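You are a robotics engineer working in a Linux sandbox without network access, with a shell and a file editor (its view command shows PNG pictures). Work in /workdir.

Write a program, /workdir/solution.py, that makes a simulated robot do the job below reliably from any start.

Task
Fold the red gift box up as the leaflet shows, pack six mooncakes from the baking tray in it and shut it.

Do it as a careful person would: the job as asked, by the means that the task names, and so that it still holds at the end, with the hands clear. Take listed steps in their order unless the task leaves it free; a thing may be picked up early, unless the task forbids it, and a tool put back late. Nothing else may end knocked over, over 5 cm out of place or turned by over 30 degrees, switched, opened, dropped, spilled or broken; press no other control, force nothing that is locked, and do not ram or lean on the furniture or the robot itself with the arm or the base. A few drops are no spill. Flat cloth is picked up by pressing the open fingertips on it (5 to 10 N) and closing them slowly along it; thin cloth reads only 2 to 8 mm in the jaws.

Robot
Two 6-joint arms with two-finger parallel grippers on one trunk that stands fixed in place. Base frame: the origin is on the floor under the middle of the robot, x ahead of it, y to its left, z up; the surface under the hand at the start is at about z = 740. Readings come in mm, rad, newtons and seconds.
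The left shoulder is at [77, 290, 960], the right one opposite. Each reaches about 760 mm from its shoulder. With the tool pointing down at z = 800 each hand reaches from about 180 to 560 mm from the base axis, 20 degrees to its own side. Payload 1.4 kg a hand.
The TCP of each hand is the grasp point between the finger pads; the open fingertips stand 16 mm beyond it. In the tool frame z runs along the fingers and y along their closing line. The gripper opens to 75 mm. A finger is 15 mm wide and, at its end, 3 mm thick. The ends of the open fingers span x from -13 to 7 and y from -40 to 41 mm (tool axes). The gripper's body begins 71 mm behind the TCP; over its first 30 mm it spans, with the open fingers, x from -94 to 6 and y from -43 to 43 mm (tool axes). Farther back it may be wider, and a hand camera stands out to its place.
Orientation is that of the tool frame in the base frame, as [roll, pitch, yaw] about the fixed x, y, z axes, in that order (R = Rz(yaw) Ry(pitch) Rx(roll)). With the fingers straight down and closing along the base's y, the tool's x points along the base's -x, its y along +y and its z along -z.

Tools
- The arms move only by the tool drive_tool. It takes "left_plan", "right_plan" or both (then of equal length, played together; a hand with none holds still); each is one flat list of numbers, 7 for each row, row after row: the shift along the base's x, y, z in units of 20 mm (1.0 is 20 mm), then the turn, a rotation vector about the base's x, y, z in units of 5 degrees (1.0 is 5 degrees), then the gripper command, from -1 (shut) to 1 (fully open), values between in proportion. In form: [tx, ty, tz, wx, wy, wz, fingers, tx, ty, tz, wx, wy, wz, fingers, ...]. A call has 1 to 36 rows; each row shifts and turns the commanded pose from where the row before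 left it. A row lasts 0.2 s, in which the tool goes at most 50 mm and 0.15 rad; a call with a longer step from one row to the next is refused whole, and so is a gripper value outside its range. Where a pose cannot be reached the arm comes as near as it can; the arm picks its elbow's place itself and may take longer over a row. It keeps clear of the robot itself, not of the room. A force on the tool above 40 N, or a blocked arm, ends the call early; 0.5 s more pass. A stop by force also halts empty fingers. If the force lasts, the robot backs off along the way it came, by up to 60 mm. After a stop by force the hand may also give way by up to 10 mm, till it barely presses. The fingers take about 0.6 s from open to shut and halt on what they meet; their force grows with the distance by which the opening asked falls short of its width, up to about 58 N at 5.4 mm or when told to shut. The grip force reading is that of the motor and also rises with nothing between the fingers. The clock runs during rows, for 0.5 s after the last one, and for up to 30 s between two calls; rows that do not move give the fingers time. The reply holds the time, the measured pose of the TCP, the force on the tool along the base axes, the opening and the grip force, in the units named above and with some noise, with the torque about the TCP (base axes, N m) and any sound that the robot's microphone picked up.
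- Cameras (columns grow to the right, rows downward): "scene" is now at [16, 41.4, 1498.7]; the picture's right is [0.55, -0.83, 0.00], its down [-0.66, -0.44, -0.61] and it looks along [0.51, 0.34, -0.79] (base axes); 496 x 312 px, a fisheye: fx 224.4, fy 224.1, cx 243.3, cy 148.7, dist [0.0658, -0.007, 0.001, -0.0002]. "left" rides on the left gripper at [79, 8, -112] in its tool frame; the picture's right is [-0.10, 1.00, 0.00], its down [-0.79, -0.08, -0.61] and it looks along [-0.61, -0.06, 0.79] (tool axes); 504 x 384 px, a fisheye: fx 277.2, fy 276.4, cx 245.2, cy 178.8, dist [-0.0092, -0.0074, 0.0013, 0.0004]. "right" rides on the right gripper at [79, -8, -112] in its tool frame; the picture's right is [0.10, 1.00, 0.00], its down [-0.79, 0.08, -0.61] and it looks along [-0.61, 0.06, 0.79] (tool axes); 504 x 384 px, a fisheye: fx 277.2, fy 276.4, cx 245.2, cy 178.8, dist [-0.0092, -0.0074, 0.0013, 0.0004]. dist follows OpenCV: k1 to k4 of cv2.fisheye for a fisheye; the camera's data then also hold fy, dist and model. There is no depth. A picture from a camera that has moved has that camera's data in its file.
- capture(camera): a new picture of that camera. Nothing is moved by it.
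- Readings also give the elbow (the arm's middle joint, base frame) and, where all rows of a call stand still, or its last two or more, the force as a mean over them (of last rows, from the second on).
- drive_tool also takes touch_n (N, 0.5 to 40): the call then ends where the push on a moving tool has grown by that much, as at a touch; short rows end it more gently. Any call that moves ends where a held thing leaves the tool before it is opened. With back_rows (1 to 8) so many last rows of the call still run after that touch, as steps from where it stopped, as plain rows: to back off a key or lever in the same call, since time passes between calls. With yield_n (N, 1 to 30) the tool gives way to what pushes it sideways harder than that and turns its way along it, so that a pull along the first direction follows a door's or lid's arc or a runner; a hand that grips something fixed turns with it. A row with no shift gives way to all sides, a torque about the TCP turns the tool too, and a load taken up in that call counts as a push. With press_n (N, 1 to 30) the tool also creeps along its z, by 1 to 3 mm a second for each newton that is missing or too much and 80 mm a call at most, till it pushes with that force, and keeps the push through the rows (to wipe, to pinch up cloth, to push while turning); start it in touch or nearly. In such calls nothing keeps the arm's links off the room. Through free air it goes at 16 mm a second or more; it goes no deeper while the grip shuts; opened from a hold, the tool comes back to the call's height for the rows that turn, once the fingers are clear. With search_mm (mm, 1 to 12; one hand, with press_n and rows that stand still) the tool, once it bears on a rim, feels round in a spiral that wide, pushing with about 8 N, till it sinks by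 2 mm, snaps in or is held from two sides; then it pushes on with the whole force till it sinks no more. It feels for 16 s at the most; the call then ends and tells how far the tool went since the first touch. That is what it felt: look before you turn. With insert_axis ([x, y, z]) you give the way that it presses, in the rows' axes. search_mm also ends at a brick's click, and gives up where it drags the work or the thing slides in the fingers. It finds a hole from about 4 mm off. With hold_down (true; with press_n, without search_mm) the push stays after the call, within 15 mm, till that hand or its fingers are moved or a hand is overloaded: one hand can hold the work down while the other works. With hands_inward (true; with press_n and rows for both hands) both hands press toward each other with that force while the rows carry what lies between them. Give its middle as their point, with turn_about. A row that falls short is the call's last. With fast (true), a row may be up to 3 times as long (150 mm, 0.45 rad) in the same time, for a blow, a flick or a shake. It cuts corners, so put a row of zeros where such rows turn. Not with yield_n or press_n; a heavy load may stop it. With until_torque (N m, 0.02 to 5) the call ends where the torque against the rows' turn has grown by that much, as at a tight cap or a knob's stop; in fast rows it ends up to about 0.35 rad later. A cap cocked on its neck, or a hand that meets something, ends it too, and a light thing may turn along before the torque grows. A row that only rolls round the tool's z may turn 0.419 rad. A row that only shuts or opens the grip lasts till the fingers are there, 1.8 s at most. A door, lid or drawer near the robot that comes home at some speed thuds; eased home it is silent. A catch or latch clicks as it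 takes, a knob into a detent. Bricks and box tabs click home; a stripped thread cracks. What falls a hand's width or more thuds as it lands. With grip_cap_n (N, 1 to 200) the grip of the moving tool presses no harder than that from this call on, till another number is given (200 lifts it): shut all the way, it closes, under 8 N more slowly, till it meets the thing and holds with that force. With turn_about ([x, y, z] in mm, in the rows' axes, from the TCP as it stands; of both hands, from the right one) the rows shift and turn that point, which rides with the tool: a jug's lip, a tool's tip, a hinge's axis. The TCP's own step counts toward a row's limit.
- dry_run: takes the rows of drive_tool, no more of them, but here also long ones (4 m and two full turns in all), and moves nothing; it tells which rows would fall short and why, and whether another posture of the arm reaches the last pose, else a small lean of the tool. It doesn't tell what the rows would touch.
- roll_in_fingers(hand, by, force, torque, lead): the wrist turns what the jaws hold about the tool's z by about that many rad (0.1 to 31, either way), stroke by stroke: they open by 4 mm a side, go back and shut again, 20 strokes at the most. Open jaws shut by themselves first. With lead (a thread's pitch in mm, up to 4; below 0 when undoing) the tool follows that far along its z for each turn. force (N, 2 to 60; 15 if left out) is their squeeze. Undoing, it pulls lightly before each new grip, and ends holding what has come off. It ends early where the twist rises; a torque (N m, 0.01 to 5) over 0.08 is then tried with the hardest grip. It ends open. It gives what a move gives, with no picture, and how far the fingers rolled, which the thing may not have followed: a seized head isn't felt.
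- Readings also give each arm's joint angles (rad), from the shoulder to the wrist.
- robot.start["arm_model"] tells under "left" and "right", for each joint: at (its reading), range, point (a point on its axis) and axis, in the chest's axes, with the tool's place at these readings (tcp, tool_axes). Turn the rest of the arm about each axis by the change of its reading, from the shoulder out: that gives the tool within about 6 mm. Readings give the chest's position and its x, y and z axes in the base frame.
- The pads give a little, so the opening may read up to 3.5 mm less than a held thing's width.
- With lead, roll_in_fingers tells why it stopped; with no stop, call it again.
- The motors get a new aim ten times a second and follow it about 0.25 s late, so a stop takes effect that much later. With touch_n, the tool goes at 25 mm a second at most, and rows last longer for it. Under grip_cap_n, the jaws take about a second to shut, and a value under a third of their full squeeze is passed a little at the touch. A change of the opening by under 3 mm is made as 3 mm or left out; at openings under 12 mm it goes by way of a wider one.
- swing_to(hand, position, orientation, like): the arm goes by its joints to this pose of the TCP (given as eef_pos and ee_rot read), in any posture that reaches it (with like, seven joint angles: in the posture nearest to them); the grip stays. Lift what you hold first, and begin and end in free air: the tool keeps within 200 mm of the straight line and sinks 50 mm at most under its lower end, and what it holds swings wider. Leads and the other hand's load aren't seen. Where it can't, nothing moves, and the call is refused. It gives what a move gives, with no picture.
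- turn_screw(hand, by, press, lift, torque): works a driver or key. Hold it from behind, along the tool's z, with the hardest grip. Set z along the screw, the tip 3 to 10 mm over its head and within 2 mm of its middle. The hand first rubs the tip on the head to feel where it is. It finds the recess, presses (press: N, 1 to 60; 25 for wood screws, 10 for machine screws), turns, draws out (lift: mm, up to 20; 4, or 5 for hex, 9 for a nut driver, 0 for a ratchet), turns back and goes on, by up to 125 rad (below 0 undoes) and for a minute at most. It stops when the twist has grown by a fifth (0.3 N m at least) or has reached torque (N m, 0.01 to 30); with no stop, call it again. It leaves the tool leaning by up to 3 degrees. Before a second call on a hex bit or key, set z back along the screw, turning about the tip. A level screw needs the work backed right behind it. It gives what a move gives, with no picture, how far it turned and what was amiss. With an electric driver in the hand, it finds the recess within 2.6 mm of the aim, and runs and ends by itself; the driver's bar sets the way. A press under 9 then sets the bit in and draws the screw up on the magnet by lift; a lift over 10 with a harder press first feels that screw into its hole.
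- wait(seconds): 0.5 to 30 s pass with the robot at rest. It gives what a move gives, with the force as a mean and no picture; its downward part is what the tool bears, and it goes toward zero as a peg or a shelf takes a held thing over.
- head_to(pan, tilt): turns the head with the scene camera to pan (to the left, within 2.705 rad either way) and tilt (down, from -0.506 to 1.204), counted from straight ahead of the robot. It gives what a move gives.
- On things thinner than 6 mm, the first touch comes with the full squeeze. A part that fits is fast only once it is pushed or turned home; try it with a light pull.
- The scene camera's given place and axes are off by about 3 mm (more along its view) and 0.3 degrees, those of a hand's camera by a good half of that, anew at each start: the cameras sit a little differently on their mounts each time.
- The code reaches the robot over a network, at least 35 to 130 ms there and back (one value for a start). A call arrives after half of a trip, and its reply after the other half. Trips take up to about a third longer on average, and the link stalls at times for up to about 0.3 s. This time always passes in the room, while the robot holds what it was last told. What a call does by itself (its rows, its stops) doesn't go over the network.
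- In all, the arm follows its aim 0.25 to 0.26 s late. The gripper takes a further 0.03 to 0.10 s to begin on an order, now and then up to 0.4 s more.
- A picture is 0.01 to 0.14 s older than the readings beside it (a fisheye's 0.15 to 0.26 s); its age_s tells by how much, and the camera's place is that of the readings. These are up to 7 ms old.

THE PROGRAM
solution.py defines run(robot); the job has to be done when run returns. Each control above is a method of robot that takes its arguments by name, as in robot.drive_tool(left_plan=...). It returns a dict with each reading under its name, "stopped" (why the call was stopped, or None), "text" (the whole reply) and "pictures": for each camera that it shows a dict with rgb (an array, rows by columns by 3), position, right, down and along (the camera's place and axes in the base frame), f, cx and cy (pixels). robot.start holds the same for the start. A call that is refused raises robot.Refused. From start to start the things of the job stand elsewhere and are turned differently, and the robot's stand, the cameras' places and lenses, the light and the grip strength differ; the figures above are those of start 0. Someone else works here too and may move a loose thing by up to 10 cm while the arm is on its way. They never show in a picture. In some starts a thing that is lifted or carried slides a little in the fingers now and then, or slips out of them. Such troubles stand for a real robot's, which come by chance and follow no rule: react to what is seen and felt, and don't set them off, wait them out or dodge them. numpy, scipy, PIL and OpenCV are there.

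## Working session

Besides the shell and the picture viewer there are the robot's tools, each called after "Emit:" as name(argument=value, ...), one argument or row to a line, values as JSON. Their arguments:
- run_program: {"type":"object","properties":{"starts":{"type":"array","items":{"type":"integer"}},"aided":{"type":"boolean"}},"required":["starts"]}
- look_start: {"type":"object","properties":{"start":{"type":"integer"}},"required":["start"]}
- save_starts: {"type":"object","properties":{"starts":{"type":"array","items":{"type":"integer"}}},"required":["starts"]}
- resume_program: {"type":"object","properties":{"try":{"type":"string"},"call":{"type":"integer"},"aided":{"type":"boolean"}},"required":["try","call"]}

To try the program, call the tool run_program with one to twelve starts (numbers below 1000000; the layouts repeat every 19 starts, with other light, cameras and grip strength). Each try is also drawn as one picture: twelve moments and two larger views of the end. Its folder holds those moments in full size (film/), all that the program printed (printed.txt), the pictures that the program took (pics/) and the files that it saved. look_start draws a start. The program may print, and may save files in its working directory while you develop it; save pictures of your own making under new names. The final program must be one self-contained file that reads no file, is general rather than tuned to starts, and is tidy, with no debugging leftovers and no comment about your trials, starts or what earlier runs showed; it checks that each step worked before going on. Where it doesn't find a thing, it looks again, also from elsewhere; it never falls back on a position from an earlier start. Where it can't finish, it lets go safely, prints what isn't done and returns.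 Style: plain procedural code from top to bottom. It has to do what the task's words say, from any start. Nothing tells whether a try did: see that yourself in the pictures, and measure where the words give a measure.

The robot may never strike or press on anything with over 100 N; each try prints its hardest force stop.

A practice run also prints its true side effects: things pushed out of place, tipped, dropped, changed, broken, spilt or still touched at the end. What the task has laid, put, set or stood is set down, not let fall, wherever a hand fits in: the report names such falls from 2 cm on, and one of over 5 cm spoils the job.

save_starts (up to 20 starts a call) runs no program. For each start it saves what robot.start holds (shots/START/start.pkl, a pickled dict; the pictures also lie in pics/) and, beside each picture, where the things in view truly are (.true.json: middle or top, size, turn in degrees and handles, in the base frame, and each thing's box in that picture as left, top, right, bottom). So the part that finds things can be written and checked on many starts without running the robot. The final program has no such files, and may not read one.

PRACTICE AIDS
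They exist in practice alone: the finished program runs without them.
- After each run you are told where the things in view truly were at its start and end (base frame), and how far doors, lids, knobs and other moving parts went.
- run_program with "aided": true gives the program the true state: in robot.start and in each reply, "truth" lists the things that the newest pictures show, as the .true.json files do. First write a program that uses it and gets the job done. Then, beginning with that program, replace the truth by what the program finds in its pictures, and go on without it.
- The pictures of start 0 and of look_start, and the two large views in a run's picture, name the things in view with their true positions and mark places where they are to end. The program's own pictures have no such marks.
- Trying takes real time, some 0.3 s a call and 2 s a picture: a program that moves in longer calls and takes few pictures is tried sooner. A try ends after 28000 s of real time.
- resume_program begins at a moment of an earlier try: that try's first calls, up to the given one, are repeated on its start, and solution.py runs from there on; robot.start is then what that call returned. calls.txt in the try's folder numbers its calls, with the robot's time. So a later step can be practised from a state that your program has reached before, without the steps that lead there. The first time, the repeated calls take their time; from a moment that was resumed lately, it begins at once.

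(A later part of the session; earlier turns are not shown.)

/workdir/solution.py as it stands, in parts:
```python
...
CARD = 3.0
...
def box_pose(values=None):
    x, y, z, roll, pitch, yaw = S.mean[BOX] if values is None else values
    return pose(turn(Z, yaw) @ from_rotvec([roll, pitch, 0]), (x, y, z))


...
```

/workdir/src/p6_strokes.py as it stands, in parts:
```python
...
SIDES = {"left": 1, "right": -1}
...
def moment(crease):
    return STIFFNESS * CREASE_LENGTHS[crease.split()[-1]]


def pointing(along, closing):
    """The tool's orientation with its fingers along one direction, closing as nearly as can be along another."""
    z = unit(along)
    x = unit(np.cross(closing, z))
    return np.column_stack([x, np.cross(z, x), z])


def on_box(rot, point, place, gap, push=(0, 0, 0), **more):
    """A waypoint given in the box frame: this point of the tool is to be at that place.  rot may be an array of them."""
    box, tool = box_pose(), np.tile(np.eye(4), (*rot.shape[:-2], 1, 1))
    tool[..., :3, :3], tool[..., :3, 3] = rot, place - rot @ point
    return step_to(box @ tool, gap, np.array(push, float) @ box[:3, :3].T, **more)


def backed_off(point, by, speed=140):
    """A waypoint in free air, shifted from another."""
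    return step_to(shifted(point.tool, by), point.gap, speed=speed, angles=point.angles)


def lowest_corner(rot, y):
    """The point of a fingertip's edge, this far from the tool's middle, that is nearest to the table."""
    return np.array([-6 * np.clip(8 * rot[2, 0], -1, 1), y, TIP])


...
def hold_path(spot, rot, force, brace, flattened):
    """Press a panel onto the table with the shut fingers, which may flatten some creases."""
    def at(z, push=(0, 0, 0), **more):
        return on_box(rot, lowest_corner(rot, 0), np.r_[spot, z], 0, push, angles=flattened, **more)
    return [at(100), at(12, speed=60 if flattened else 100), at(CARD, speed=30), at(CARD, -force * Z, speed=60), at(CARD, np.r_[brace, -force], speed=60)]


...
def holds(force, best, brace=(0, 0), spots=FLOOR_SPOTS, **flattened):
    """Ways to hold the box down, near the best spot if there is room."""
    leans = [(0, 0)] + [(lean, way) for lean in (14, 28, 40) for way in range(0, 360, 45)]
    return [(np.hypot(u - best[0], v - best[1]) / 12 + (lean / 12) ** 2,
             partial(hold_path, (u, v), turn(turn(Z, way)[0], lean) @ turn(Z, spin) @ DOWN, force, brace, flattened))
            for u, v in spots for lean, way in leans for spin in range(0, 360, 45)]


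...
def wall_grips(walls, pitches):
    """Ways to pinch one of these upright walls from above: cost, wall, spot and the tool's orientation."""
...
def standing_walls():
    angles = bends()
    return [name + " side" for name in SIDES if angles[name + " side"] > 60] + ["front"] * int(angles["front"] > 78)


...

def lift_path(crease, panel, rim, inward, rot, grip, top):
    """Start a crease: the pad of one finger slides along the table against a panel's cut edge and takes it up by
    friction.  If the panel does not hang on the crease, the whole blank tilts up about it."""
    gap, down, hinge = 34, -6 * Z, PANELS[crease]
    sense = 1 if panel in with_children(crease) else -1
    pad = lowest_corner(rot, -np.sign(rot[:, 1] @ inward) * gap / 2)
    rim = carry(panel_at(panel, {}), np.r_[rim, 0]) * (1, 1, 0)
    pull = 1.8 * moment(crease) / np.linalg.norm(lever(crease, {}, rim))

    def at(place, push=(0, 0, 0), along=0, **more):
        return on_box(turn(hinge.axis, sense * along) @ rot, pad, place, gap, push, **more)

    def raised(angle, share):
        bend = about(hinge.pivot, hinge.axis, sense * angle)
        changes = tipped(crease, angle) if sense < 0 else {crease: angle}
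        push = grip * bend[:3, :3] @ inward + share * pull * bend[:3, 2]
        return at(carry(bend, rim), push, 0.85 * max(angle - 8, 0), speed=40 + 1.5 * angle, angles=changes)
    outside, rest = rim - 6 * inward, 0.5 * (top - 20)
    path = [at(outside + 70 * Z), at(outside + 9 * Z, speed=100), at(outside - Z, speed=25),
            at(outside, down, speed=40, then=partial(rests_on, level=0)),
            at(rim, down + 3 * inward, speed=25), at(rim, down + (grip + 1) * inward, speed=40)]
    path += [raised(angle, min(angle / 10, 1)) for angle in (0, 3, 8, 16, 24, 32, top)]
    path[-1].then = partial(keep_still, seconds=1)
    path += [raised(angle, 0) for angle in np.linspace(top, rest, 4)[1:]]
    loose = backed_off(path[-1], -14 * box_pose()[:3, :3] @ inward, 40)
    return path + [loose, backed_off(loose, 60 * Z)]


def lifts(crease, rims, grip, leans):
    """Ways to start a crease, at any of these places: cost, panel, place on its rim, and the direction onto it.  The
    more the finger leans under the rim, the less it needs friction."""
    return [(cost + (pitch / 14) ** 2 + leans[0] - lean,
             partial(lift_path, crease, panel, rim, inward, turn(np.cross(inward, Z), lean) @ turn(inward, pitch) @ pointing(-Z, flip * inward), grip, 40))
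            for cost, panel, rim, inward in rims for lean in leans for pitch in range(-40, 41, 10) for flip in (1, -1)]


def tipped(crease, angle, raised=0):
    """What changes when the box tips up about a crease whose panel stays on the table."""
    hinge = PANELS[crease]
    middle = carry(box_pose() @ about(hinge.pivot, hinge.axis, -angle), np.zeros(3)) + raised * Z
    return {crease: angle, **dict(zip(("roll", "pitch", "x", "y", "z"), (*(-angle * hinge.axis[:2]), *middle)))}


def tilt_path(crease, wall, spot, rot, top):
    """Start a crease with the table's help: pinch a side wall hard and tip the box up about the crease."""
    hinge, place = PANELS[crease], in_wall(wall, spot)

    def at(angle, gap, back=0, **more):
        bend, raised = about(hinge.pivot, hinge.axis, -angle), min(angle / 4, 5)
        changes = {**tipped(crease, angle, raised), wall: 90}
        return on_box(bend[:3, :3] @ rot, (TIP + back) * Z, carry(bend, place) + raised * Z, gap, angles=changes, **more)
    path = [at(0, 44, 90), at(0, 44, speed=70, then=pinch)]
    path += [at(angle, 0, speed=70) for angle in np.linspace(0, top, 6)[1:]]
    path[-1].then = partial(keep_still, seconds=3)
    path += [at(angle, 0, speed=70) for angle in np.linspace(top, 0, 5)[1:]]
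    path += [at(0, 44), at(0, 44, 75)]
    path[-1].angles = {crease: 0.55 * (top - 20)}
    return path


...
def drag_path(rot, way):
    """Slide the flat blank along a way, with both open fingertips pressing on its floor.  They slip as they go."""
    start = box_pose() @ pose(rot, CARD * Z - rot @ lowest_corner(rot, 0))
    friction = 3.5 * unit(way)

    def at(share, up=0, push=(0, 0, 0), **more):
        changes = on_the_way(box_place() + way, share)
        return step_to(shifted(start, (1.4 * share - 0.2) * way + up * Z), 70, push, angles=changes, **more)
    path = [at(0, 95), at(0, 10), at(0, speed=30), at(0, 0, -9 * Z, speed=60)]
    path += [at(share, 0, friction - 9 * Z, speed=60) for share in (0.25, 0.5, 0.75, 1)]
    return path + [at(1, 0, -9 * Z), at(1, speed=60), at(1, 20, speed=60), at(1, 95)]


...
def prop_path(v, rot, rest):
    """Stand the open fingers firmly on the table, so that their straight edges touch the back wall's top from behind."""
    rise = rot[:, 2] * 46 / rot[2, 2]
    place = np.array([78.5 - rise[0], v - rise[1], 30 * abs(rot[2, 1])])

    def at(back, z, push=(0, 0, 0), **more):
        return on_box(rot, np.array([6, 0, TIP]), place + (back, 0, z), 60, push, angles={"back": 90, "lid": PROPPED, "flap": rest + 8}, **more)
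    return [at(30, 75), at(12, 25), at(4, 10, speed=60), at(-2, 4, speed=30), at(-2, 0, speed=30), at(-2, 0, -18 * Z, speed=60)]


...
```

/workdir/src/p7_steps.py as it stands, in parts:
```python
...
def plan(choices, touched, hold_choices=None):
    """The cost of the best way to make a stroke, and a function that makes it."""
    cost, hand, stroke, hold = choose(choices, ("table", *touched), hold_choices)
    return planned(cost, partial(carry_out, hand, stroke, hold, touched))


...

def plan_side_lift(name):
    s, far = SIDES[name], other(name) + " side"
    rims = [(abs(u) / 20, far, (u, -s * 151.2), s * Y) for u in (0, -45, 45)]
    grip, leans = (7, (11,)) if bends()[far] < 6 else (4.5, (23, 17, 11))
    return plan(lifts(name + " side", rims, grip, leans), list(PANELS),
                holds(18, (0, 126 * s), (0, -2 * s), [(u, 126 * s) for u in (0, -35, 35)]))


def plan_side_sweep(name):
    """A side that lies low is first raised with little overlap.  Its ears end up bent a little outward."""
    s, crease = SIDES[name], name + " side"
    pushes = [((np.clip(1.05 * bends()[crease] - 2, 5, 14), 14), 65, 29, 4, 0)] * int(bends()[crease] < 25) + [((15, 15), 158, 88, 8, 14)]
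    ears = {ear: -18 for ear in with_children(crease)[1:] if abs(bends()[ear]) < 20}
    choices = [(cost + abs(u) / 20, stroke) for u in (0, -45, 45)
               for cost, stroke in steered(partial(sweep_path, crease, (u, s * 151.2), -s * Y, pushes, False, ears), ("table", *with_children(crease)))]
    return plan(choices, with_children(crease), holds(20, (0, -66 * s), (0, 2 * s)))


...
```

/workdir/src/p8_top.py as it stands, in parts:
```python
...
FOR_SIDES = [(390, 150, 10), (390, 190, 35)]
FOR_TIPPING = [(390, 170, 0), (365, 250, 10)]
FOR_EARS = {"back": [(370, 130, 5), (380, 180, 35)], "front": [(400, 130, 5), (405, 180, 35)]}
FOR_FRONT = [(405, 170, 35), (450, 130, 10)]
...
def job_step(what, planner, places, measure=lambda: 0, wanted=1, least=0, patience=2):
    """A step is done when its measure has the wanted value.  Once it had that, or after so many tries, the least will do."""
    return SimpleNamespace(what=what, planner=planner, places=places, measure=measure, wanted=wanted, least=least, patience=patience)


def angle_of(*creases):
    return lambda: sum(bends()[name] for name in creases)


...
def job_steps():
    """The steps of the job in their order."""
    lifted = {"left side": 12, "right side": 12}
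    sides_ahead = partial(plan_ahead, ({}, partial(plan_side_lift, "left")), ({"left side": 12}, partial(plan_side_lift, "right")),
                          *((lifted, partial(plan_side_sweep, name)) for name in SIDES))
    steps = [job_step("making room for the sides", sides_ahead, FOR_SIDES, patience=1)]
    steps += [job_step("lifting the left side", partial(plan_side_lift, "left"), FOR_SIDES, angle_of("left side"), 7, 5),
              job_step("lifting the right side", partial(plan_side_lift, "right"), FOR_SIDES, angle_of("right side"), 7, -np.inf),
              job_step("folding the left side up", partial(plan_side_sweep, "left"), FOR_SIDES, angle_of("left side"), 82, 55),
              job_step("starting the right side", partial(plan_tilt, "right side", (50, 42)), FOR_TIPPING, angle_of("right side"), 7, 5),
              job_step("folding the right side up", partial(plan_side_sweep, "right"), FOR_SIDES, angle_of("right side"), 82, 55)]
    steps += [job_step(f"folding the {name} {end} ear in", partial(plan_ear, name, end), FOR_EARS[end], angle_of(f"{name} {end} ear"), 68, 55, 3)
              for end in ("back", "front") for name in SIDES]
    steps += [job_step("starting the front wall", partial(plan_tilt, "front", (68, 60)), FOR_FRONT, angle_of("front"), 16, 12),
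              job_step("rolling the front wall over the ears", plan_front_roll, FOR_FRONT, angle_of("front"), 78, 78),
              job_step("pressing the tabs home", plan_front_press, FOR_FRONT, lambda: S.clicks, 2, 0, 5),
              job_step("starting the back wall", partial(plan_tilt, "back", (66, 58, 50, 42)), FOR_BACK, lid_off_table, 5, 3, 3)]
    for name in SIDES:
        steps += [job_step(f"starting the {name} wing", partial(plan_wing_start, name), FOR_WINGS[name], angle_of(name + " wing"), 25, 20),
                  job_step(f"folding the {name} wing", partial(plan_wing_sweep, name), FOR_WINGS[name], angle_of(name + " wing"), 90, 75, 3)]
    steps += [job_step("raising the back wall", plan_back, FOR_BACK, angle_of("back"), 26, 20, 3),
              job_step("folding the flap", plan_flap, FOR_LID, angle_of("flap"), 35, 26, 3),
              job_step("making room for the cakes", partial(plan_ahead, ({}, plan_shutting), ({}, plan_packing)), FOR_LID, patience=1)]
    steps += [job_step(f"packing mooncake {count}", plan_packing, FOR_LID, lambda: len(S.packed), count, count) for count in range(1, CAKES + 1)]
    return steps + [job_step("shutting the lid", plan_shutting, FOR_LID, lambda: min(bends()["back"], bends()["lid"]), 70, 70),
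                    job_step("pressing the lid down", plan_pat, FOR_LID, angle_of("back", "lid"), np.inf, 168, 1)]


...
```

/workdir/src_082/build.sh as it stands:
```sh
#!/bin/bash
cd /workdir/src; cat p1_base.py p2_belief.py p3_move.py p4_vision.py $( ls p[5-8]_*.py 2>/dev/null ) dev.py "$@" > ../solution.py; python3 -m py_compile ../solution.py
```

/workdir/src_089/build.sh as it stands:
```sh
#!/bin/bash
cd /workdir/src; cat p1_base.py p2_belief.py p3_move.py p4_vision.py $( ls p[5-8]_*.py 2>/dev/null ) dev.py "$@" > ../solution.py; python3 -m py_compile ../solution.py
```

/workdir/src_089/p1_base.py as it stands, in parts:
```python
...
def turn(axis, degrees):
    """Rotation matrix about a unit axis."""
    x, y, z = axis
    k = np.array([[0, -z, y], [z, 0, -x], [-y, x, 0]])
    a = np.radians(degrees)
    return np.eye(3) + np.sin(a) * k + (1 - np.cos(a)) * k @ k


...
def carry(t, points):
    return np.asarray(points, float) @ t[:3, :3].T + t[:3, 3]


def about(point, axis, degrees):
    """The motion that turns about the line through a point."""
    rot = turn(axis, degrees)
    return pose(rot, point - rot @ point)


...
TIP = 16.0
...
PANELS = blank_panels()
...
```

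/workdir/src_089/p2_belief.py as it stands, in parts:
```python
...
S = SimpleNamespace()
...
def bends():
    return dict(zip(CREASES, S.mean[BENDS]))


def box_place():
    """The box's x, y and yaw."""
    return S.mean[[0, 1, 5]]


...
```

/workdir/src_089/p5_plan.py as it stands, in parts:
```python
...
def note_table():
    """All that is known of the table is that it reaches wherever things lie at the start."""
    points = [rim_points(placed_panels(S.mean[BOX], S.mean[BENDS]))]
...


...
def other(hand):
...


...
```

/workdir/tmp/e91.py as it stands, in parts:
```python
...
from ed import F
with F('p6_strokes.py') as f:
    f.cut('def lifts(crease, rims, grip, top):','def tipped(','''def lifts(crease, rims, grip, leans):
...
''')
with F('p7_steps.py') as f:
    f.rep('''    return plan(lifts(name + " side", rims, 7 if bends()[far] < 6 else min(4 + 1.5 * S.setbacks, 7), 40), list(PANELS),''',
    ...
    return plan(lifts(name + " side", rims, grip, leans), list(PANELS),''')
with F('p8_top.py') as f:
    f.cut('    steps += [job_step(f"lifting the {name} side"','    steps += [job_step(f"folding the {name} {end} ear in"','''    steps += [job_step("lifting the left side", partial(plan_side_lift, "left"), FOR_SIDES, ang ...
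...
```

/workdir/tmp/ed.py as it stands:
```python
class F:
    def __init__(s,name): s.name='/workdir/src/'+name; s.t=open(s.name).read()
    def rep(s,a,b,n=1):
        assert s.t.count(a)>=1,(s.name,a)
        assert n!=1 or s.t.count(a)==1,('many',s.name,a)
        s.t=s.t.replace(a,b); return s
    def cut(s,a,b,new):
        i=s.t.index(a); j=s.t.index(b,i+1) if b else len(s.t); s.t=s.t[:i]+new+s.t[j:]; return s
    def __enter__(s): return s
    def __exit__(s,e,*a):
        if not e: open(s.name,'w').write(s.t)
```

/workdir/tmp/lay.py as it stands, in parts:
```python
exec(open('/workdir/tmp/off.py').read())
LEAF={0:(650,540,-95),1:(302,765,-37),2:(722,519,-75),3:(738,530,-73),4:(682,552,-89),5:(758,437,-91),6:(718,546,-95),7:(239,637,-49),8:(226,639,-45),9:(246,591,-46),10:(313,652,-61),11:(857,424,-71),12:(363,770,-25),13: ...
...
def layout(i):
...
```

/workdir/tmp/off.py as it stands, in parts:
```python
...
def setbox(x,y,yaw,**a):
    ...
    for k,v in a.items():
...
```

View /workdir/runs/093_start27/film.png

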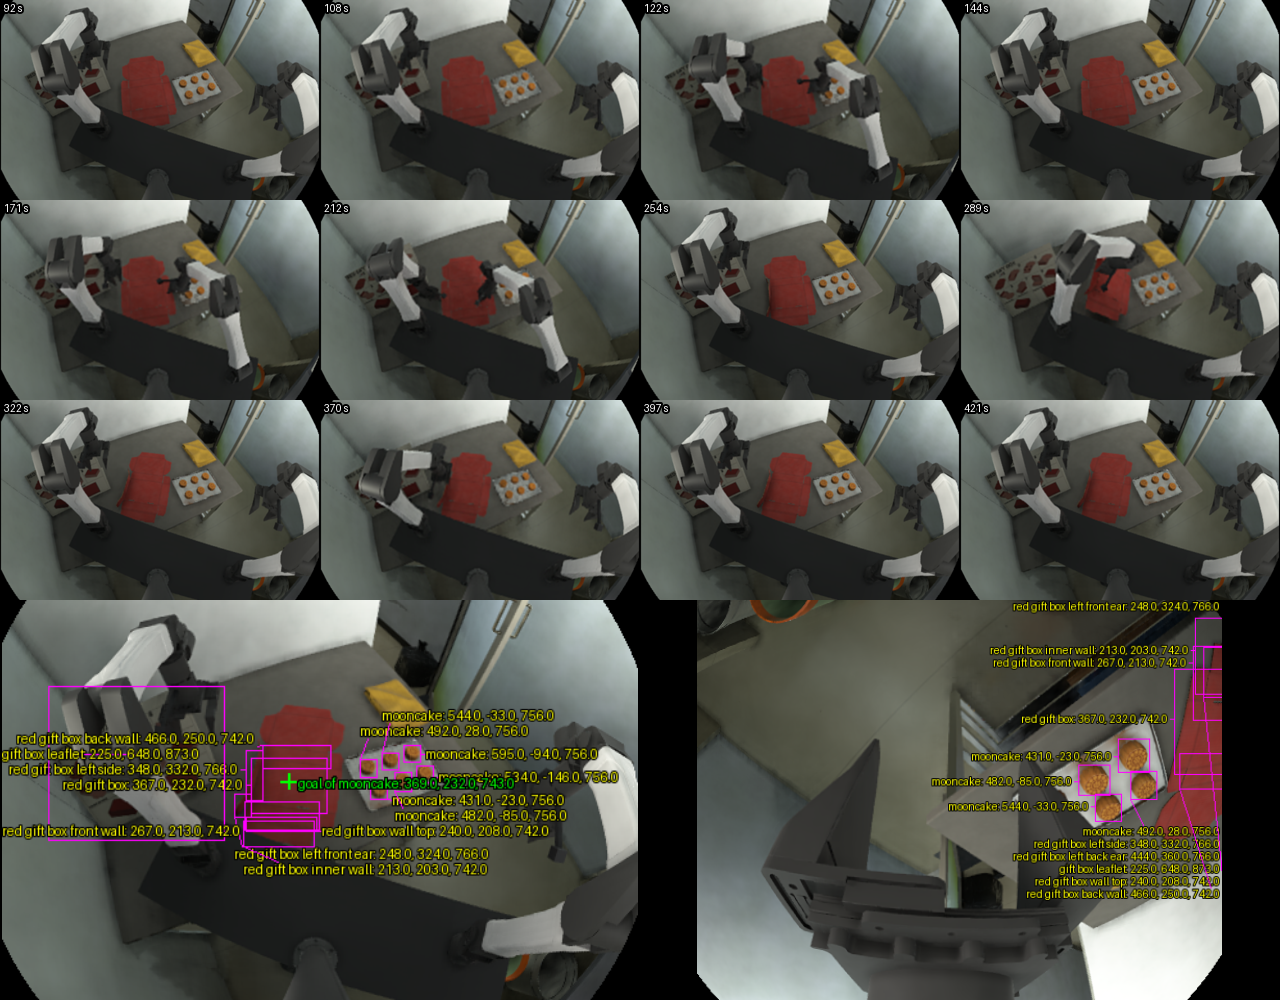

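```bash
cd /workdir; ls runs | grep -E 'start(8|27)$' | tr '\n' ' '; for d in $(ls runs | grep -E 'start8$' | tail -3); do echo $d; ./s.sh $d 0 100 | head -5; done
cd src; cat > /workdir/tmp/e92.py <<'EOF'
import sys; sys.path.insert(0,'/workdir/tmp')
from ed import F
with F('p6_strokes.py') as f:
    f.rep('''def tilt_path(crease, wall, spot, rot, top):
    """Start a crease with the table's help: pinch a side wall hard and tip the box up about the crease."""''','''def tilt_path(crease, wall, spot, rot, top, held=False):
    """Start a crease with the table's help: pinch a side wall hard and tip the box up about the crease.  If the
    crease's panel is held down, the hand need not make the whole turn."""''')
    f.rep('''        bend, raised = about(hinge.pivot, hinge.axis, -angle), min(angle / 4, 5)
        changes = {**tipped(crease, angle, raised), wall: 90}
        return on_box(bend[:3, :3] @ rot, (TIP + back) * Z, carry(bend, place) + raised * Z, gap, angles=changes, **more)''',
'''        bend, raised = about(hinge.pivot, hinge.axis, -angle), 0 if held else min(angle / 4, 5)
        changes, leaning = {**tipped(crease, angle, raised), wall: 90}, turn(hinge.axis, -angle * (0.6 if held else 1))
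        return on_box(leaning @ rot, (TIP + back) * Z, carry(bend, place) + raised * Z, gap, angles=changes, **more)''')
with F('p7_steps.py') as f:
    f.cut('def plan_side_lift(name):','def plan_side_sweep(name):','''def plan_side_lift(name):
    """Hold one side down and lift the blank by the other: by its rim or, if it stands, pinched."""
    s, crease, far = SIDES[name], name + " side", other(name) + " side"
    rims = [(abs(u) / 20, far, (u, -s * 151.2), s * Y) for u in (0, -45, 45)]
    if far in standing_walls():
        choices = [(cost, partial(tilt_path, crease, far, spot, rot, 40, True)) for cost, _, spot, rot in wall_grips([far], range(-36, 37, 12))]
    else:
        choices = lifts(crease, rims, 7, (11,)) if bends()[far] < 6 else lifts(crease, rims, 4, (23, 17, 11))
    return plan(choices, list(PANELS), holds(18, (0, 126 * s), (0, -2 * s), [(u, 126 * s) for u in (0, -35, 35)]))


''')
with F('p8_top.py') as f:
    f.rep('partial(plan_tilt, "right side", (50, 42)), FOR_TIPPING','partial(plan_side_lift, "right"), FOR_SIDES')
    f.rep('FOR_TIPPING = [(390, 170, 0), (365, 250, 10)]\n','')
EOF
python3 /workdir/tmp/e92.py && ./build.sh; cd /workdir; cat > tmp/t90.py <<'EOF'
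exec(open('/workdir/tmp/lay.py').read())
for i in range(19):
    S.packed=[]; S.setbacks=0; layout(i); note_table(); out=[]
    p0=box_place().copy()
    for pl in (p0,)+(tuple(FOR_SIDES) if i==0 else ()):
        setbox(*pl,**{'left side':88,'left front ear':-15,'left back ear':-15})
        st=plan_side_lift('right'); out.append(f"{st.cost:.0f}"+(st.make.args[0][0] if np.isfinite(st.cost) else ''))
    print(i,tuple(map(int,p0)),*out,end='; ',flush=True)
EOF
OMP_NUM_THREADS=1 python3 tmp/t90.py
```

```text
089_start27 091_start27 092_start27 093_start27 0 (405, 160, 5) 3l 2l 3l; 1 (365, 271, 16) 1l; 2 (438, 181, 18) 6l; 3 (357, 171, 8) 1l; 4 (414, 167, -17) 0l; 5 (460, 164, 27) 5l; 6 (407, 161, -7) 0l; 7 (279, 132, 54) 23l; 8 (344, 203, 30) 2l; 9 (385, 110, 65) 18r; 10 (348, 223, 18) 2l; 11 (423, 166, 16) 2l; 12 (353, 246, 40) 5l; 13 (252, 163, 36) 16l; 14 (370, 162, -25) 1l; 15 (295, 119, 51) 15l; 16 (284, 142, 40) 13l; 17 (395, 232, 44) 8l; 18 (373, 197, 16) 2l; 
```

```bash
cd /workdir/src; cat > /workdir/tmp/e93.py <<'EOF'
import sys; sys.path.insert(0,'/workdir/tmp')
from ed import F
with F('p6_strokes.py') as f:
    f.rep('-angle * (0.6 if held else 1)','-angle * (0.7 if held else 1)')
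    f.cut('def lift_path(','def tipped(','''def lift_path(u, rot):
    """Start the left side's crease: the pad of one finger slides along the table against the blank's right rim and
    takes it up by friction, so that the blank tilts about the crease."""
    gap, grip, top, rest, down, hinge = 34, 7, 40, 10, -6 * Z, PANELS["left side"]
    pad, rim = lowest_corner(rot, -np.sign(rot[1, 1]) * gap / 2), np.array([u, -151.2, 0])
    pull = 1.8 * moment("left side") / (hinge.pivot - rim)[1]

    def at(place, push=(0, 0, 0), along=0, **more):
        return on_box(turn(X, -along) @ rot, pad, place, gap, push, **more)

    def raised(angle, share):
        bend = about(hinge.pivot, X, -angle)
        push = bend[:3, :3] @ (0, grip, share * pull)
        return at(carry(bend, rim), push, 0.85 * max(angle - 8, 0), speed=40 + 1.5 * angle, angles=tipped("left side", angle))
    outside = rim - 6 * Y
    path = [at(outside + 70 * Z), at(outside + 9 * Z, speed=100), at(outside - Z, speed=25),
            at(outside, down, speed=40, then=partial(rests_on, level=0)),
            at(rim, down + 3 * Y, speed=25), at(rim, down + (grip + 1) * Y, speed=40)]
    path += [raised(angle, min(angle / 10, 1)) for angle in (0, 3, 8, 16, 24, 32, top)]
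    path[-1].then = partial(keep_still, seconds=1)
    path += [raised(angle, 0) for angle in np.linspace(top, rest, 4)[1:]]
    loose = backed_off(path[-1], -14 * box_pose()[:3, 1], 40)
    return path + [loose, backed_off(loose, 60 * Z)]


''')
    f.rep('''    return [at(100), at(12, speed=60 if flattened else 100), at(CARD, speed=30), at(CARD, -force * Z, speed=60), at(CARD, np.r_[brace, -force], speed=60)]''',
'''    return [at(100), at(12, speed=60 if flattened else 100), at(CARD, speed=30), at(CARD, -3 * Z, speed=12),
            at(CARD, -force * Z, speed=60), at(CARD, np.r_[brace, -force], speed=60)]''')
    f.rep('at(-2, 0, speed=30), at(-2, 0, -18 * Z, speed=60)]','at(-2, 0, speed=30),\n            at(-2, 0, -3 * Z, speed=12), at(-2, 0, -18 * Z, speed=60)]')
    f.rep('at(0, speed=30), at(0, 0, -9 * Z, speed=60)]','at(0, speed=30), at(0, 0, -3 * Z, speed=12), at(0, 0, -9 * Z, speed=60)]')
with F('p7_steps.py') as f:
    f.cut('def plan_side_lift(name):','def plan_side_sweep(name):','''def plan_side_lift(name):
    """Hold a side down and tilt the blank up about its crease: by the right rim, or by the left wall once that stands."""
    s = SIDES[name]
    if name == "left":
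        choices = [(abs(u) / 20 + (pitch / 14) ** 2, partial(lift_path, u, turn(X, 11) @ turn(Y, pitch) @ pointing(-Z, flip * Y)))
                   for u in (0, -45, 45) for pitch in range(-40, 41, 10) for flip in (1, -1)]
    else:
        choices = [(cost, partial(tilt_path, "right side", wall, spot, rot, 44, True)) for cost, wall, spot, rot in wall_grips(["left side"], range(-36, 37, 12))]
    return plan(choices, list(PANELS), holds(18, (0, 126 * s), (0, -2 * s), [(u, 126 * s) for u in (0, -35, 35)]))


''')
with F('p8_top.py') as f:
    f.cut('    lifted = {"left side": 12','    steps += [job_step(f"folding the {name} {end} ear in"','''    left_side = partial(plan_ahead, ({}, partial(plan_side_lift, "left")), ({"left side": 12}, partial(plan_side_sweep, "left")))
    steps = [job_step("making room for the left side", left_side, FOR_SIDES, patience=1)]
    for name in SIDES:
        steps += [job_step(f"starting the {name} side", partial(plan_side_lift, name), FOR_SIDES, angle_of(name + " side"), 7, 5),
                  job_step(f"folding the {name} side up", partial(plan_side_sweep, name), FOR_SIDES, angle_of(name + " side"), 82, 62)]
''')
EOF
python3 /workdir/tmp/e93.py && ./build.sh; cd /workdir; grep -n 'def tipped' -A5 solution.py | head -8; cat > tmp/t90.py <<'EOF'
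exec(open('/workdir/tmp/lay.py').read())
for i in range(19):
    S.packed=[]; S.setbacks=0; layout(i); note_table(); out=[]
    p0=box_place().copy()
    for a,pl in (({},partial(plan_side_lift,'left')),({'left side':12},partial(plan_side_sweep,'left')),({'left side':88,'left front ear':-15,'left back ear':-15},partial(plan_side_lift,'right')),({'left side':88,'right side':14,'left front ear':-15,'left back ear':-15},partial(plan_side_sweep,'right'))):
        setbox(*p0,**a); st=pl(); out.append(f"{st.cost:.0f}"+(st.make.args[0][0] if np.isfinite(st.cost) else ''))
    print(i,*out,end='; ',flush=True)
EOF
OMP_NUM_THREADS=1 python3 tmp/t90.py
```

```text
1429:def tipped(crease, angle, raised=0):
1430-    """What changes when the box tips up about a crease whose panel stays on the table."""
1431-    hinge = PANELS[crease]
1432-    middle = carry(box_pose() @ about(hinge.pivot, hinge.axis, -angle), np.zeros(3)) + raised * Z
1433-    return {crease: angle, **dict(zip(("roll", "pitch", "x", "y", "z"), (*(-angle * hinge.axis[:2]), *middle)))}
1434-
0 11r 3l 2l 4r; 1 inf 7l 6l 3r; 2 9r 7l 7l 2r; 3 10r 3l 3l 4r; 4 inf 3l 2l 4r; 5 7r 9l 15l 4r; 6 inf 3l 2l 4r; 7 43r inf inf 28r; 8 25r 9l 7l 14r; 9 21r 11l 30r 14r; 10 inf 10l 2l 5r; 11 8r 8l 3l 4r; 12 23r 10l 10l 6r; 13 inf inf inf 11r; 14 inf 3l 4l 4r; 15 10r inf inf 13r; 16 15r 10l inf 11r; 17 10r 13l 12l 9r; 
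Still running in the background as job /tmp/bash_jobs.1000/e03e4edac7a4 (pid 18610).
```

```bash
kill -- -$(cat /tmp/bash_jobs.1000/e03e4edac7a4/pid) 2>/dev/null; cd /workdir/src; python3 - <<'EOF'
import sys; sys.path.insert(0,'/workdir/tmp')
from ed import F
with F('p7_steps.py') as f:
    f.rep('''        choices = [(cost, partial(tilt_path, "right side", wall, spot, rot, 44, True)) for cost, wall, spot, rot in wall_grips(["left side"], range(-36, 37, 12))]''',
'''        choices = [(cost + 44 - top, partial(tilt_path, "right side", wall, spot, rot, top, True))
                   for top in (44, 38) for cost, wall, spot, rot in wall_grips(["left side"], range(-36, 37, 12))]''')
EOF
./build.sh
```

```text
(no output)
```

Emit:
run_program(
  starts=[27,21,22,26,28,33,34,35,36,37],
  aided=true,
)

```text
start 27: the program ran to its end; ended at 391 s after 168 calls; force stops 0; side effects: none; picture: runs/094_start27/film.png
truly, at the start (base frame, mm): red gift box middle [344.0, 203.0, 741.0], turned -60.0 degrees; mooncake middle [429.0, -20.0, 756.0], turned 57.0 degrees; red gift box inside top [345.0, 204.0, 743.0], turned -60.0 degrees; mooncake middle [490.0, 32.0, 756.0], turned 40.0 degrees; mooncake middle [542.0, -29.0, 756.0], turned 74.0 degrees; mooncake middle [533.0, -142.0, 756.0], turned 125.0 degrees; mooncake middle [481.0, -81.0, 756.0], turned 91.0 degrees; mooncake middle [594.0, -90.0, 756.0], turned 108.0 degrees; red gift box right side middle [407.0, 94.0, 741.0], turned to 0.0 degrees (shut 90.0, open 0.0); red gift box front wall middle [256.0, 153.0, 741.0], turned to -0.0 degrees (shut 90.0, open 0.0); red gift box back wall middle [432.0, 254.0, 741.0], turned to -0.0 degrees (shut 90.0, open 0.0); red gift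 box wall top middle [232.0, 139.0, 741.0], turned to -0.0 degrees (shut 90.0, open 0.0); red gift box right front ear middle [317.0, 43.0, 741.0], turned to -0.0 degrees (shut 90.0, open 0.0); red gift box right back ear middle [494.0, 144.0, 741.0], turned to 0.0 degrees (shut 90.0, open 0.0); red gift box inner wall middle [208.0, 126.0, 741.0], turned to -0.0 degrees (shut 90.0, open 0.0); red gift box left side middle [281.0, 313.0, 741.0], turned to 0.0 degrees (shut 90.0, open 0.0)
truly, at the end (base frame, mm): red gift box middle [341.0, 190.0, 743.0], turned -62.0 degrees; mooncake middle [434.0, -25.0, 756.0], turned 56.0 degrees; red gift box inside top [343.0, 190.0, 744.0], turned -62.0 degrees; mooncake middle [496.0, 25.0, 756.0], turned 39.0 degrees; mooncake middle [546.0, -37.0, 756.0], turned 73.0 degrees; mooncake middle [534.0, -150.0, 756.0], turned 124.0 degrees; mooncake middle [484.0, -88.0, 756.0], turned 90.0 degrees; mooncake middle [597.0, -99.0, 756.0], turned 107.0 degrees; red gift box left back ear middle [374.0, 337.0, 766.0], turned to -30.1 degrees (shut 90.0, open 0.0); red gift box left side middle [295.0, 280.0, 767.0], turned to 89.9 degrees (shut 90.0, open 0.0); gift box leaflet middle [225.0, 648.0, 873.0], turned -42.0 degrees; red gift box left front ear middle [201.0, 248.0, 769.0], turned to -31.9 degrees (shut 90.0, open 0.0); red gift box left lid wing middle [465.0, 385.0, 742.0], turned to 1.3 degrees (shut 90.0, open 0.0); red gift box back wall middle [431.0, 236.0, 742.0], turned to 0.6 degrees (shut 90.0, open 0.0); red gift box lid middle [516.0, 281.0, 741.0], turned to 0.2 degrees (shut 90.0, open 0.0); red gift box front wall middle [252.0, 143.0, 743.0], turned to -2.3 degrees (shut 90.0, open 0.0)
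truly, parts that move: red gift box right side turns from 90 (shut) to 0 (open) degrees: 0 at the start, -4.2 to 6.2 on the way, 0.8 at the end; red gift box front wall turns from 90 (shut) to 0 (open) degrees: -0 at the start, -19.7 to 2.8 on the way, -2.3 at the end; red gift box back wall turns from 90 (shut) to 0 (open) degrees: -0 at the start, -1 to 11 on the way, 0.6 at the end; red gift box wall top turns from 90 (shut) to 0 (open) degrees: -0 at the start, -1.4 to 1.1 on the way, 0.4 at the end; red gift box right front ear turns from 90 (shut) to 0 (open) degrees: -0 at the start, -0 to 8 on the way, 1.3 at the end; red gift box right back ear turns from 90 (shut) to 0 (open) degrees: 0 at the start, -8.9 to 0.8 on the way, 0.5 at the end; red gift box inner wall turns from 90 (shut) to 0 (open) degrees: -0 at the start, -0 to -0 on the way, -0 at the end; red gift box left side turns from 90 (shut) to 0 (open) degrees: 0 at the start, 0 to 154.8 on the way, 89.9 at the end

start 21: the program ran to its end; ended at 1900 s after 704 calls; force stops 0; side effects: none; picture: runs/094_start21/film.png
truly, at the start (base frame, mm): red gift box middle [438.0, 181.0, 741.0], turned -72.0 degrees; mooncake middle [402.0, -154.0, 756.0], turned 135.0 degrees; red gift box inside top [439.0, 182.0, 743.0], turned -72.0 degrees; mooncake middle [322.0, -145.0, 756.0], turned 101.0 degrees; mooncake middle [410.0, -74.0, 756.0], turned 118.0 degrees; mooncake middle [330.0, -66.0, 756.0], turned 84.0 degrees; mooncake middle [489.0, -82.0, 756.0], turned 152.0 degrees; mooncake middle [481.0, -162.0, 756.0], turned 169.0 degrees; red gift box wall top middle [315.0, 142.0, 741.0], turned to -0.0 degrees (shut 90.0, open 0.0); red gift box inner wall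 middle [289.0, 133.0, 741.0], turned to -0.0 degrees (shut 90.0, open 0.0); red gift box front wall middle [341.0, 150.0, 741.0], turned to -0.0 degrees (shut 90.0, open 0.0); red gift box left front ear middle [302.0, 270.0, 741.0], turned to -0.0 degrees (shut 90.0, open 0.0); red gift box right front ear middle [379.0, 30.0, 741.0], turned to -0.0 degrees (shut 90.0, open 0.0); red gift box left side middle [399.0, 301.0, 741.0], turned to 0.0 degrees (shut 90.0, open 0.0); red gift box right side middle [476.0, 61.0, 741.0], turned to 0.0 degrees (shut 90.0, open 0.0); red gift box back wall middle [534.0, 212.0, 741.0], turned to -0.0 degrees (shut 90.0, open 0.0)
truly, at the end (base frame, mm): red gift box middle [345.0, 155.0, 741.0], turned -44.0 degrees; mooncake middle [285.0, 179.0, 755.0], turned -121.0 degrees; red gift box inside top [346.0, 156.0, 743.0], turned -44.0 degrees; mooncake middle [326.0, 220.0, 755.0], turned -114.0 degrees; mooncake middle [368.0, 99.0, 755.0], turned 141.0 degrees; mooncake middle [366.0, 182.0, 755.0], turned 172.0 degrees; mooncake middle [410.0, 141.0, 755.0], turned 158.0 degrees; mooncake middle [330.0, 138.0, 755.0], turned 44.0 degrees; red gift box left lid wing middle [398.0, 346.0, 820.0], turned to 99.7 degrees (shut 90.0, open 0.0); red gift box lid flap middle [515.0, 333.0, 858.0], turned to 51.3 degrees (shut 90.0, open 0.0); red gift box left back ear middle [344.0, 261.0, 766.0], turned to 85.2 degrees (shut 90.0, open 0.0); red gift box lid middle [470.0, 286.0, 802.0], turned to -0.6 degrees (shut 90.0, open 0.0); red gift box left side middle [272.0, 225.0, 766.0], turned to 90.1 degrees (shut 90.0, open 0.0); red gift box back wall middle [412.0, 226.0, 754.0], turned to 30.5 degrees (shut 90.0, open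 0.0); baking tray middle [406.0, -114.0, 746.0], turned -96.0 degrees; red gift box left front ear middle [242.0, 152.0, 766.0], turned to 89.6 degrees (shut 90.0, open 0.0)
truly, parts that move: red gift box wall top turns from 90 (shut) to 0 (open) degrees: -0 at the start, -0 to 98.6 on the way, 83.5 at the end; red gift box inner wall turns from 90 (shut) to 0 (open) degrees: -0 at the start, -0 to 110.3 on the way, 95.6 at the end; red gift box front wall turns from 90 (shut) to 0 (open) degrees: -0 at the start, -0 to 90.7 on the way, 89.5 at the end; red gift box left front ear turns from 90 (shut) to 0 (open) degrees: -0 at the start, -25.8 to 146.1 on the way, 89.6 at the end; red gift box right front ear turns from 90 (shut) to 0 (open) degrees: -0 at the start, -40.5 to 145.3 on the way, 89.6 at the end; red gift box left side turns from 90 (shut) to 0 (open) degrees: 0 at the start, 0 to 145.4 on the way, 90.1 at the end; red gift box right side turns from 90 (shut) to 0 (open) degrees: 0 at the start, 0 to 149.7 on the way, 90.1 at the end; red gift box back wall turns from 90 (shut) to 0 (open) degrees: -0 at the start, -7.2 to 34.7 on the way, 30.5 at the end
Broken off while folding the right back ear in: a stroke was cut short.
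Broken off while folding the right back ear in: a stroke was cut short.
Broken off while folding the right back ear in: a stroke was cut short.
Broken off while folding the right back ear in: a stroke was cut short.
Broken off while shutting the lid: no pose of the hands fits.
Broken off while shutting the lid: no pose of the hands fits.
Broken off while shutting the lid: no pose of the hands fits.
Broken off while shutting the lid: no pose of the hands fits.
Broken off while shutting the lid: no pose of the hands fits.
Broken off while shutting the lid: no pose of the hands fits.
Broken off while shutting the lid: no pose of the hands fits.
Broken off while shutting the lid: no pose of the hands fits.
Broken off while shutting the lid: no pose of the hands fits.
Broken off while shutting the lid: no pose of the hands fits.
Broken off while shutting the lid: no pose of the hands fits.

start 22: the program ran to its end; ended at 1111 s after 503 calls; force stops 1, the hardest at 40 N; side effects: none; picture: runs/094_start22/film.png
truly, at the start (base frame, mm): red gift box middle [357.0, 171.0, 741.0], turned -82.0 degrees; mooncake middle [305.0, -79.0, 756.0], turned 97.0 degrees; red gift box inside top [359.0, 171.0, 743.0], turned -82.0 degrees; mooncake middle [394.0, -149.0, 756.0], turned 148.0 degrees; mooncake middle [464.0, -60.0, 756.0], turned 165.0 degrees; mooncake middle [473.0, -140.0, 756.0], turned -178.0 degrees; mooncake middle [385.0, -70.0, 756.0], turned 131.0 degrees; mooncake middle [314.0, -158.0, 756.0], turned 114.0 degrees; red gift box front wall middle [257.0, 156.0, 741.0], turned to -0.0 degrees (shut 90.0, open 0.0); red gift box wall top middle [229.0, 152.0, 741.0], turned to -0.0 degrees (shut 90.0, open 0.0); red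 gift box inner wall middle [202.0, 148.0, 741.0], turned to -0.0 degrees (shut 90.0, open 0.0); red gift box right front ear middle [274.0, 31.0, 741.0], turned to -0.0 degrees (shut 90.0, open 0.0); red gift box right side middle [375.0, 46.0, 741.0], turned to 0.0 degrees (shut 90.0, open 0.0); red gift box left front ear middle [237.0, 281.0, 741.0], turned to -0.0 degrees (shut 90.0, open 0.0); baking tray middle [389.0, -109.0, 746.0], turned -83.0 degrees; red gift box left side middle [338.0, 296.0, 741.0], turned to 0.0 degrees (shut 90.0, open 0.0)
truly, at the end (base frame, mm): red gift box middle [470.0, 154.0, 742.0], turned -54.0 degrees; mooncake middle [305.0, -79.0, 756.0], turned 97.0 degrees; red gift box inside top [471.0, 155.0, 743.0], turned -54.0 degrees; mooncake middle [394.0, -149.0, 756.0], turned 148.0 degrees; mooncake middle [464.0, -60.0, 756.0], turned 165.0 degrees; mooncake middle [473.0, -140.0, 756.0], turned -178.0 degrees; mooncake middle [385.0, -70.0, 756.0], turned 131.0 degrees; mooncake middle [314.0, -158.0, 756.0], turned 114.0 degrees; red gift box left side middle [410.0, 235.0, 766.0], turned to 91.9 degrees (shut 90.0, open 0.0); baking tray middle [389.0, -109.0, 746.0], turned -83.0 degrees; red gift box left back ear middle [487.0, 258.0, 765.0], turned to 85.3 degrees (shut 90.0, open 0.0); red gift box left front ear middle [367.0, 168.0, 765.0], turned to 87.9 degrees (shut 90.0, open 0.0); red gift box left lid wing middle [563.0, 366.0, 742.0], turned to 1.2 degrees (shut 90.0, open 0.0); yellow t-shirt middle [616.0, -311.0, 752.0], its own corners (two of the hem, then the upper outer ends) [[491.0, -240.0, 742.0], [504.0, -237.0, 752.0], [592.0, -322.0, 756.0], [597.0, -338.0, 745.0]], the middle of its top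 edge [518.0, -383.0, 749.0], 25% lying open; red gift box inner wall middle [363.0, 76.0, 791.0], turned to 0.6 degrees (shut 90.0, open 0.0); red gift box wall top middle [371.0, 82.0, 766.0], turned to 43.4 degrees (shut 90.0, open 0.0)
truly, parts that move: red gift box front wall turns from 90 (shut) to 0 (open) degrees: -0 at the start, -0 to 90.6 on the way, 25 at the end; red gift box wall top turns from 90 (shut) to 0 (open) degrees: -0 at the start, -0 to 97.8 on the way, 43.4 at the end; red gift box inner wall turns from 90 (shut) to 0 (open) degrees: -0 at the start, -7.4 to 16.5 on the way, 0.6 at the end; red gift box right front ear turns from 90 (shut) to 0 (open) degrees: -0 at the start, -36 to 146.8 on the way, 85 at the end; red gift box right side turns from 90 (shut) to 0 (open) degrees: 0 at the start, 0 to 148.6 on the way, 86.2 at the end; red gift box left front ear turns from 90 (shut) to 0 (open) degrees: -0 at the start, -60.8 to 150.7 on the way, 87.9 at the end; red gift box left side turns from 90 (shut) to 0 (open) degrees: 0 at the start, 0 to 155.3 on the way, 91.9 at the end; red gift box left back ear turns from 90 (shut) to 0 (open) degrees: 0 at the start, -60.7 to 150.4 on the way, 85.3 at the end
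Broken off while folding the right front ear in: a stroke was cut short.
Broken off while rolling the front wall over the ears: a panel has moved.
Broken off while rolling the front wall over the ears: a panel has moved.
Broken off while rolling the front wall over the ears: a panel has moved.
Broken off while rolling the front wall over the ears: a panel has moved.
Broken off while rolling the front wall over the ears: a stroke was cut short.

start 26: the program ran to its end; ended at 1667 s after 612 calls; force stops 0; side effects: none; picture: runs/094_start26/film.png
truly, at the start (base frame, mm): red gift box middle [279.0, 132.0, 741.0], turned -36.0 degrees; mooncake middle [444.0, -21.0, 756.0], turned 172.0 degrees; red gift box inside top [280.0, 133.0, 743.0], turned -36.0 degrees; mooncake middle [391.0, -81.0, 756.0], turned 138.0 degrees; mooncake middle [497.0, 38.0, 756.0], turned -154.0 degrees; mooncake middle [451.0, -134.0, 756.0], turned 155.0 degrees; mooncake middle [557.0, -15.0, 756.0], turned -137.0 degrees; mooncake middle [504.0, -74.0, 756.0], turned -171.0 degrees; red gift box back wall middle [338.0, 214.0, 741.0], turned to -0.0 degrees (shut 90.0, open 0.0); red gift box right side middle [382.0, 58.0, 741.0], turned to 0.0 degrees (shut 90.0, open 0.0); red gift box front wall middle [220.0, 49.0, 741.0], turned to -0.0 degrees (shut 90.0, open 0.0); red gift box right back ear middle [440.0, 140.0, 741.0], turned to 0.0 degrees (shut 90.0, open 0.0); red gift box wall top middle [204.0, 27.0, 741.0], turned to -0.0 degrees (shut 90.0, open 0.0); red gift box left side middle [176.0, 205.0, 741.0], turned to 0.0 degrees (shut 90.0, open 0.0); red gift box right front ear middle [322.0, -25.0, 741.0], turned to -0.0 degrees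 (shut 90.0, open 0.0); red gift box left back ear middle [235.0, 287.0, 741.0], turned to 0.0 degrees (shut 90.0, open 0.0)
truly, at the end (base frame, mm): red gift box middle [345.0, 122.0, 741.0], turned -43.0 degrees; mooncake middle [282.0, 138.0, 755.0], turned 177.0 degrees; red gift box inside top [346.0, 123.0, 743.0], turned -43.0 degrees; mooncake middle [322.0, 188.0, 755.0], turned -103.0 degrees; mooncake middle [366.0, 63.0, 755.0], turned 135.0 degrees; mooncake middle [369.0, 147.0, 755.0], turned 99.0 degrees; mooncake middle [410.0, 107.0, 755.0], turned -147.0 degrees; mooncake middle [325.0, 102.0, 755.0], turned -54.0 degrees; red gift box left lid wing middle [393.0, 312.0, 822.0], turned to 98.4 degrees (shut 90.0, open 0.0); red gift box lid flap middle [510.0, 299.0, 862.0], turned to 50.9 degrees (shut 90.0, open 0.0); gift box leaflet middle [238.0, 638.0, 873.0], turned -49.0 degrees; red gift box left back ear middle [342.0, 228.0, 766.0], turned to 85.1 degrees (shut 90.0, open 0.0); red gift box lid middle [467.0, 253.0, 805.0], turned to -0.3 degrees (shut 90.0, open 0.0); red gift box left side middle [270.0, 191.0, 766.0], turned to 90.0 degrees (shut 90.0, open 0.0); red gift box back wall middle [411.0, 193.0, 755.0], turned to 31.9 degrees (shut 90.0, open 0.0); red gift box right lid wing middle [530.0, 184.0, 822.0], turned to 100.3 degrees (shut 90.0, open 0.0)
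truly, parts that move: red gift box back wall turns from 90 (shut) to 0 (open) degrees: -0 at the start, -1.4 to 84.8 on the way, 31.9 at the end; red gift box right side turns from 90 (shut) to 0 (open) degrees: 0 at the start, 0 to 140.7 on the way, 88.9 at the end; red gift box front wall turns from 90 (shut) to 0 (open) degrees: -0 at the start, -0 to 90.9 on the way, 89.4 at the end; red gift box right back ear turns from 90 (shut) to 0 (open) degrees: 0 at the start, -12.8 to 149.2 on the way, 83.9 at the end; red gift box wall top turns from 90 (shut) to 0 (open) degrees: -0 at the start, -0 to 98.5 on the way, 85.1 at the end; red gift box left side turns from 90 (shut) to 0 (open) degrees: 0 at the start, 0 to 144.7 on the way, 90 at the end; red gift box right front ear turns from 90 (shut) to 0 (open) degrees: -0 at the start, -12.8 to 143.4 on the way, 89.6 at the end; red gift box left back ear turns from 90 (shut) to 0 (open) degrees: 0 at the start, -23.9 to 154.8 on the way, 85.1 at the end
Broken off while starting the left wing: a stroke was cut short.
Broken off while shutting the lid: no pose of the hands fits.
Broken off while shutting the lid: no pose of the hands fits.
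Broken off while shutting the lid: no pose of the hands fits.
Broken off while shutting the lid: no pose of the hands fits.
Broken off while shutting the lid: no pose of the hands fits.
Broken off while shutting the lid: no pose of the hands fits.
Broken off while shutting the lid: no pose of the hands fits.
Broken off while shutting the lid: no pose of the hands fits.
Broken off while shutting the lid: no pose of the hands fits.
Broken off while shutting the lid: no pose of the hands fits.
Broken off while shutting the lid: no pose of the hands fits.

start 28: the program ran to its end; ended at 1046 s after 357 calls; force stops 0; side effects: none; picture: runs/094_start28/film.png
truly, at the start (base frame, mm): red gift box middle [385.0, 110.0, 741.0], turned -25.0 degrees; mooncake middle [613.0, -220.0, 756.0], turned -133.0 degrees; red gift box inside top [386.0, 112.0, 743.0], turned -25.0 degrees; mooncake middle [668.0, -162.0, 756.0], turned -116.0 degrees; mooncake middle [555.0, -166.0, 756.0], turned -99.0 degrees; mooncake middle [497.0, -111.0, 756.0], turned -65.0 degrees; mooncake middle [552.0, -52.0, 756.0], turned -48.0 degrees; mooncake middle [610.0, -107.0, 756.0], turned -82.0 degrees; red gift box left front ear middle [227.0, 71.0, 741.0], turned to -0.0 degrees (shut 90.0, open 0.0); red gift box front wall middle [342.0, 19.0, 741.0], turned to -0.0 degrees (shut 90.0, open 0.0); red gift box wall top middle [330.0, -6.0, 741.0], turned to -0.0 degrees (shut 90.0, open 0.0); red gift box left side middle [271.0, 164.0, 741.0], turned to 0.0 degrees (shut 90.0, open 0.0); red gift box inner wall middle [318.0, -31.0, 741.0], turned to -0.0 degrees (shut 90.0, open 0.0); red gift box left back ear middle [314.0, 255.0, 741.0], turned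 to 0.0 degrees (shut 90.0, open 0.0); red gift box back wall middle [428.0, 202.0, 741.0], turned to -0.0 degrees (shut 90.0, open 0.0); red gift box right front ear middle [455.0, -36.0, 741.0], turned to -0.0 degrees (shut 90.0, open 0.0)
truly, at the end (base frame, mm): red gift box middle [393.0, 143.0, 742.0], turned -80.0 degrees; mooncake middle [613.0, -220.0, 756.0], turned -133.0 degrees; red gift box inside top [394.0, 143.0, 743.0], turned -80.0 degrees; mooncake middle [668.0, -162.0, 756.0], turned -116.0 degrees; mooncake middle [555.0, -166.0, 756.0], turned -99.0 degrees; mooncake middle [497.0, -111.0, 756.0], turned -65.0 degrees; mooncake middle [552.0, -52.0, 756.0], turned -48.0 degrees; mooncake middle [610.0, -107.0, 756.0], turned -82.0 degrees; gift box leaflet middle [246.0, 591.0, 873.0], turned -46.0 degrees; red gift box left front ear middle [273.0, 231.0, 766.0], turned to -10.5 degrees (shut 90.0, open 0.0); red gift box left side middle [375.0, 244.0, 766.0], turned to 86.4 degrees (shut 90.0, open 0.0); red gift box left back ear middle [472.0, 267.0, 766.0], turned to -10.5 degrees (shut 90.0, open 0.0); red gift box front wall middle [293.0, 125.0, 742.0], turned to 0.9 degrees (shut 90.0, open 0.0); red gift box wall top middle [266.0, 120.0, 742.0], turned to -0.0 degrees (shut 90.0, open 0.0); red gift box inner wall middle [239.0, 115.0, 743.0], turned to -0.0 degrees (shut 90.0, open 0.0); red gift box left lid wing middle [570.0, 292.0, 742.0], turned to 1.2 degrees (shut 90.0, open 0.0)
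truly, parts that move: red gift box left front ear turns from 90 (shut) to 0 (open) degrees: -0 at the start, -24.9 to -0 on the way, -10.5 at the end; red gift box front wall turns from 90 (shut) to 0 (open) degrees: -0 at the start, -0 to 1.5 on the way, 0.9 at the end; red gift box wall top turns from 90 (shut) to 0 (open) degrees: -0 at the start, -0 to -0 on the way, -0 at the end; red gift box left side turns from 90 (shut) to 0 (open) degrees: 0 at the start, 0 to 145 on the way, 86.4 at the end; red gift box inner wall turns from 90 (shut) to 0 (open) degrees: -0 at the start, -0 to -0 on the way, -0 at the end; red gift box left back ear turns from 90 (shut) to 0 (open) degrees: 0 at the start, -24.8 to 0.1 on the way, -10.5 at the end; red gift box back wall turns from 90 (shut) to 0 (open) degrees: -0 at the start, -0 to 10.7 on the way, 0 at the end; red gift box right front ear turns from 90 (shut) to 0 (open) degrees: -0 at the start, -0 to 0.3 on the way, 0.3 at the end
Broken off while starting the right side: a stroke was cut short.
Broken off while starting the right side: the arm cannot follow.
Broken off while starting the right side: the arm cannot follow.
Broken off while starting the right side: the arm cannot follow.
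Broken off while starting the right side: the arm cannot follow.
Broken off while starting the right side: the arm cannot follow.
Broken off while starting the right side: the arm cannot follow.
Broken off while folding the right side up: a stroke was cut short.
Broken off while folding the right side up: a stroke was cut short.
Broken off while folding the right side up: a stroke was cut short.
Broken off while folding the right side up: a stroke was cut short.
Broken off while folding the right side up: a stroke was cut short.
Broken off while folding the right side up: a stroke was cut short.
Broken off while folding the right side up: a stroke was cut short.
Broken off while folding the right side up: a stroke was cut short.
Broken off while folding the right side up: a stroke was cut short.
Broken off while folding the right side up: a stroke was cut short.
Broken off while folding the right side up: a stroke was cut short.

start 33: the program ran to its end; ended at 1691 s after 632 calls; force stops 1, the hardest at 50 N; side effects: none; picture: runs/094_start33/film.png
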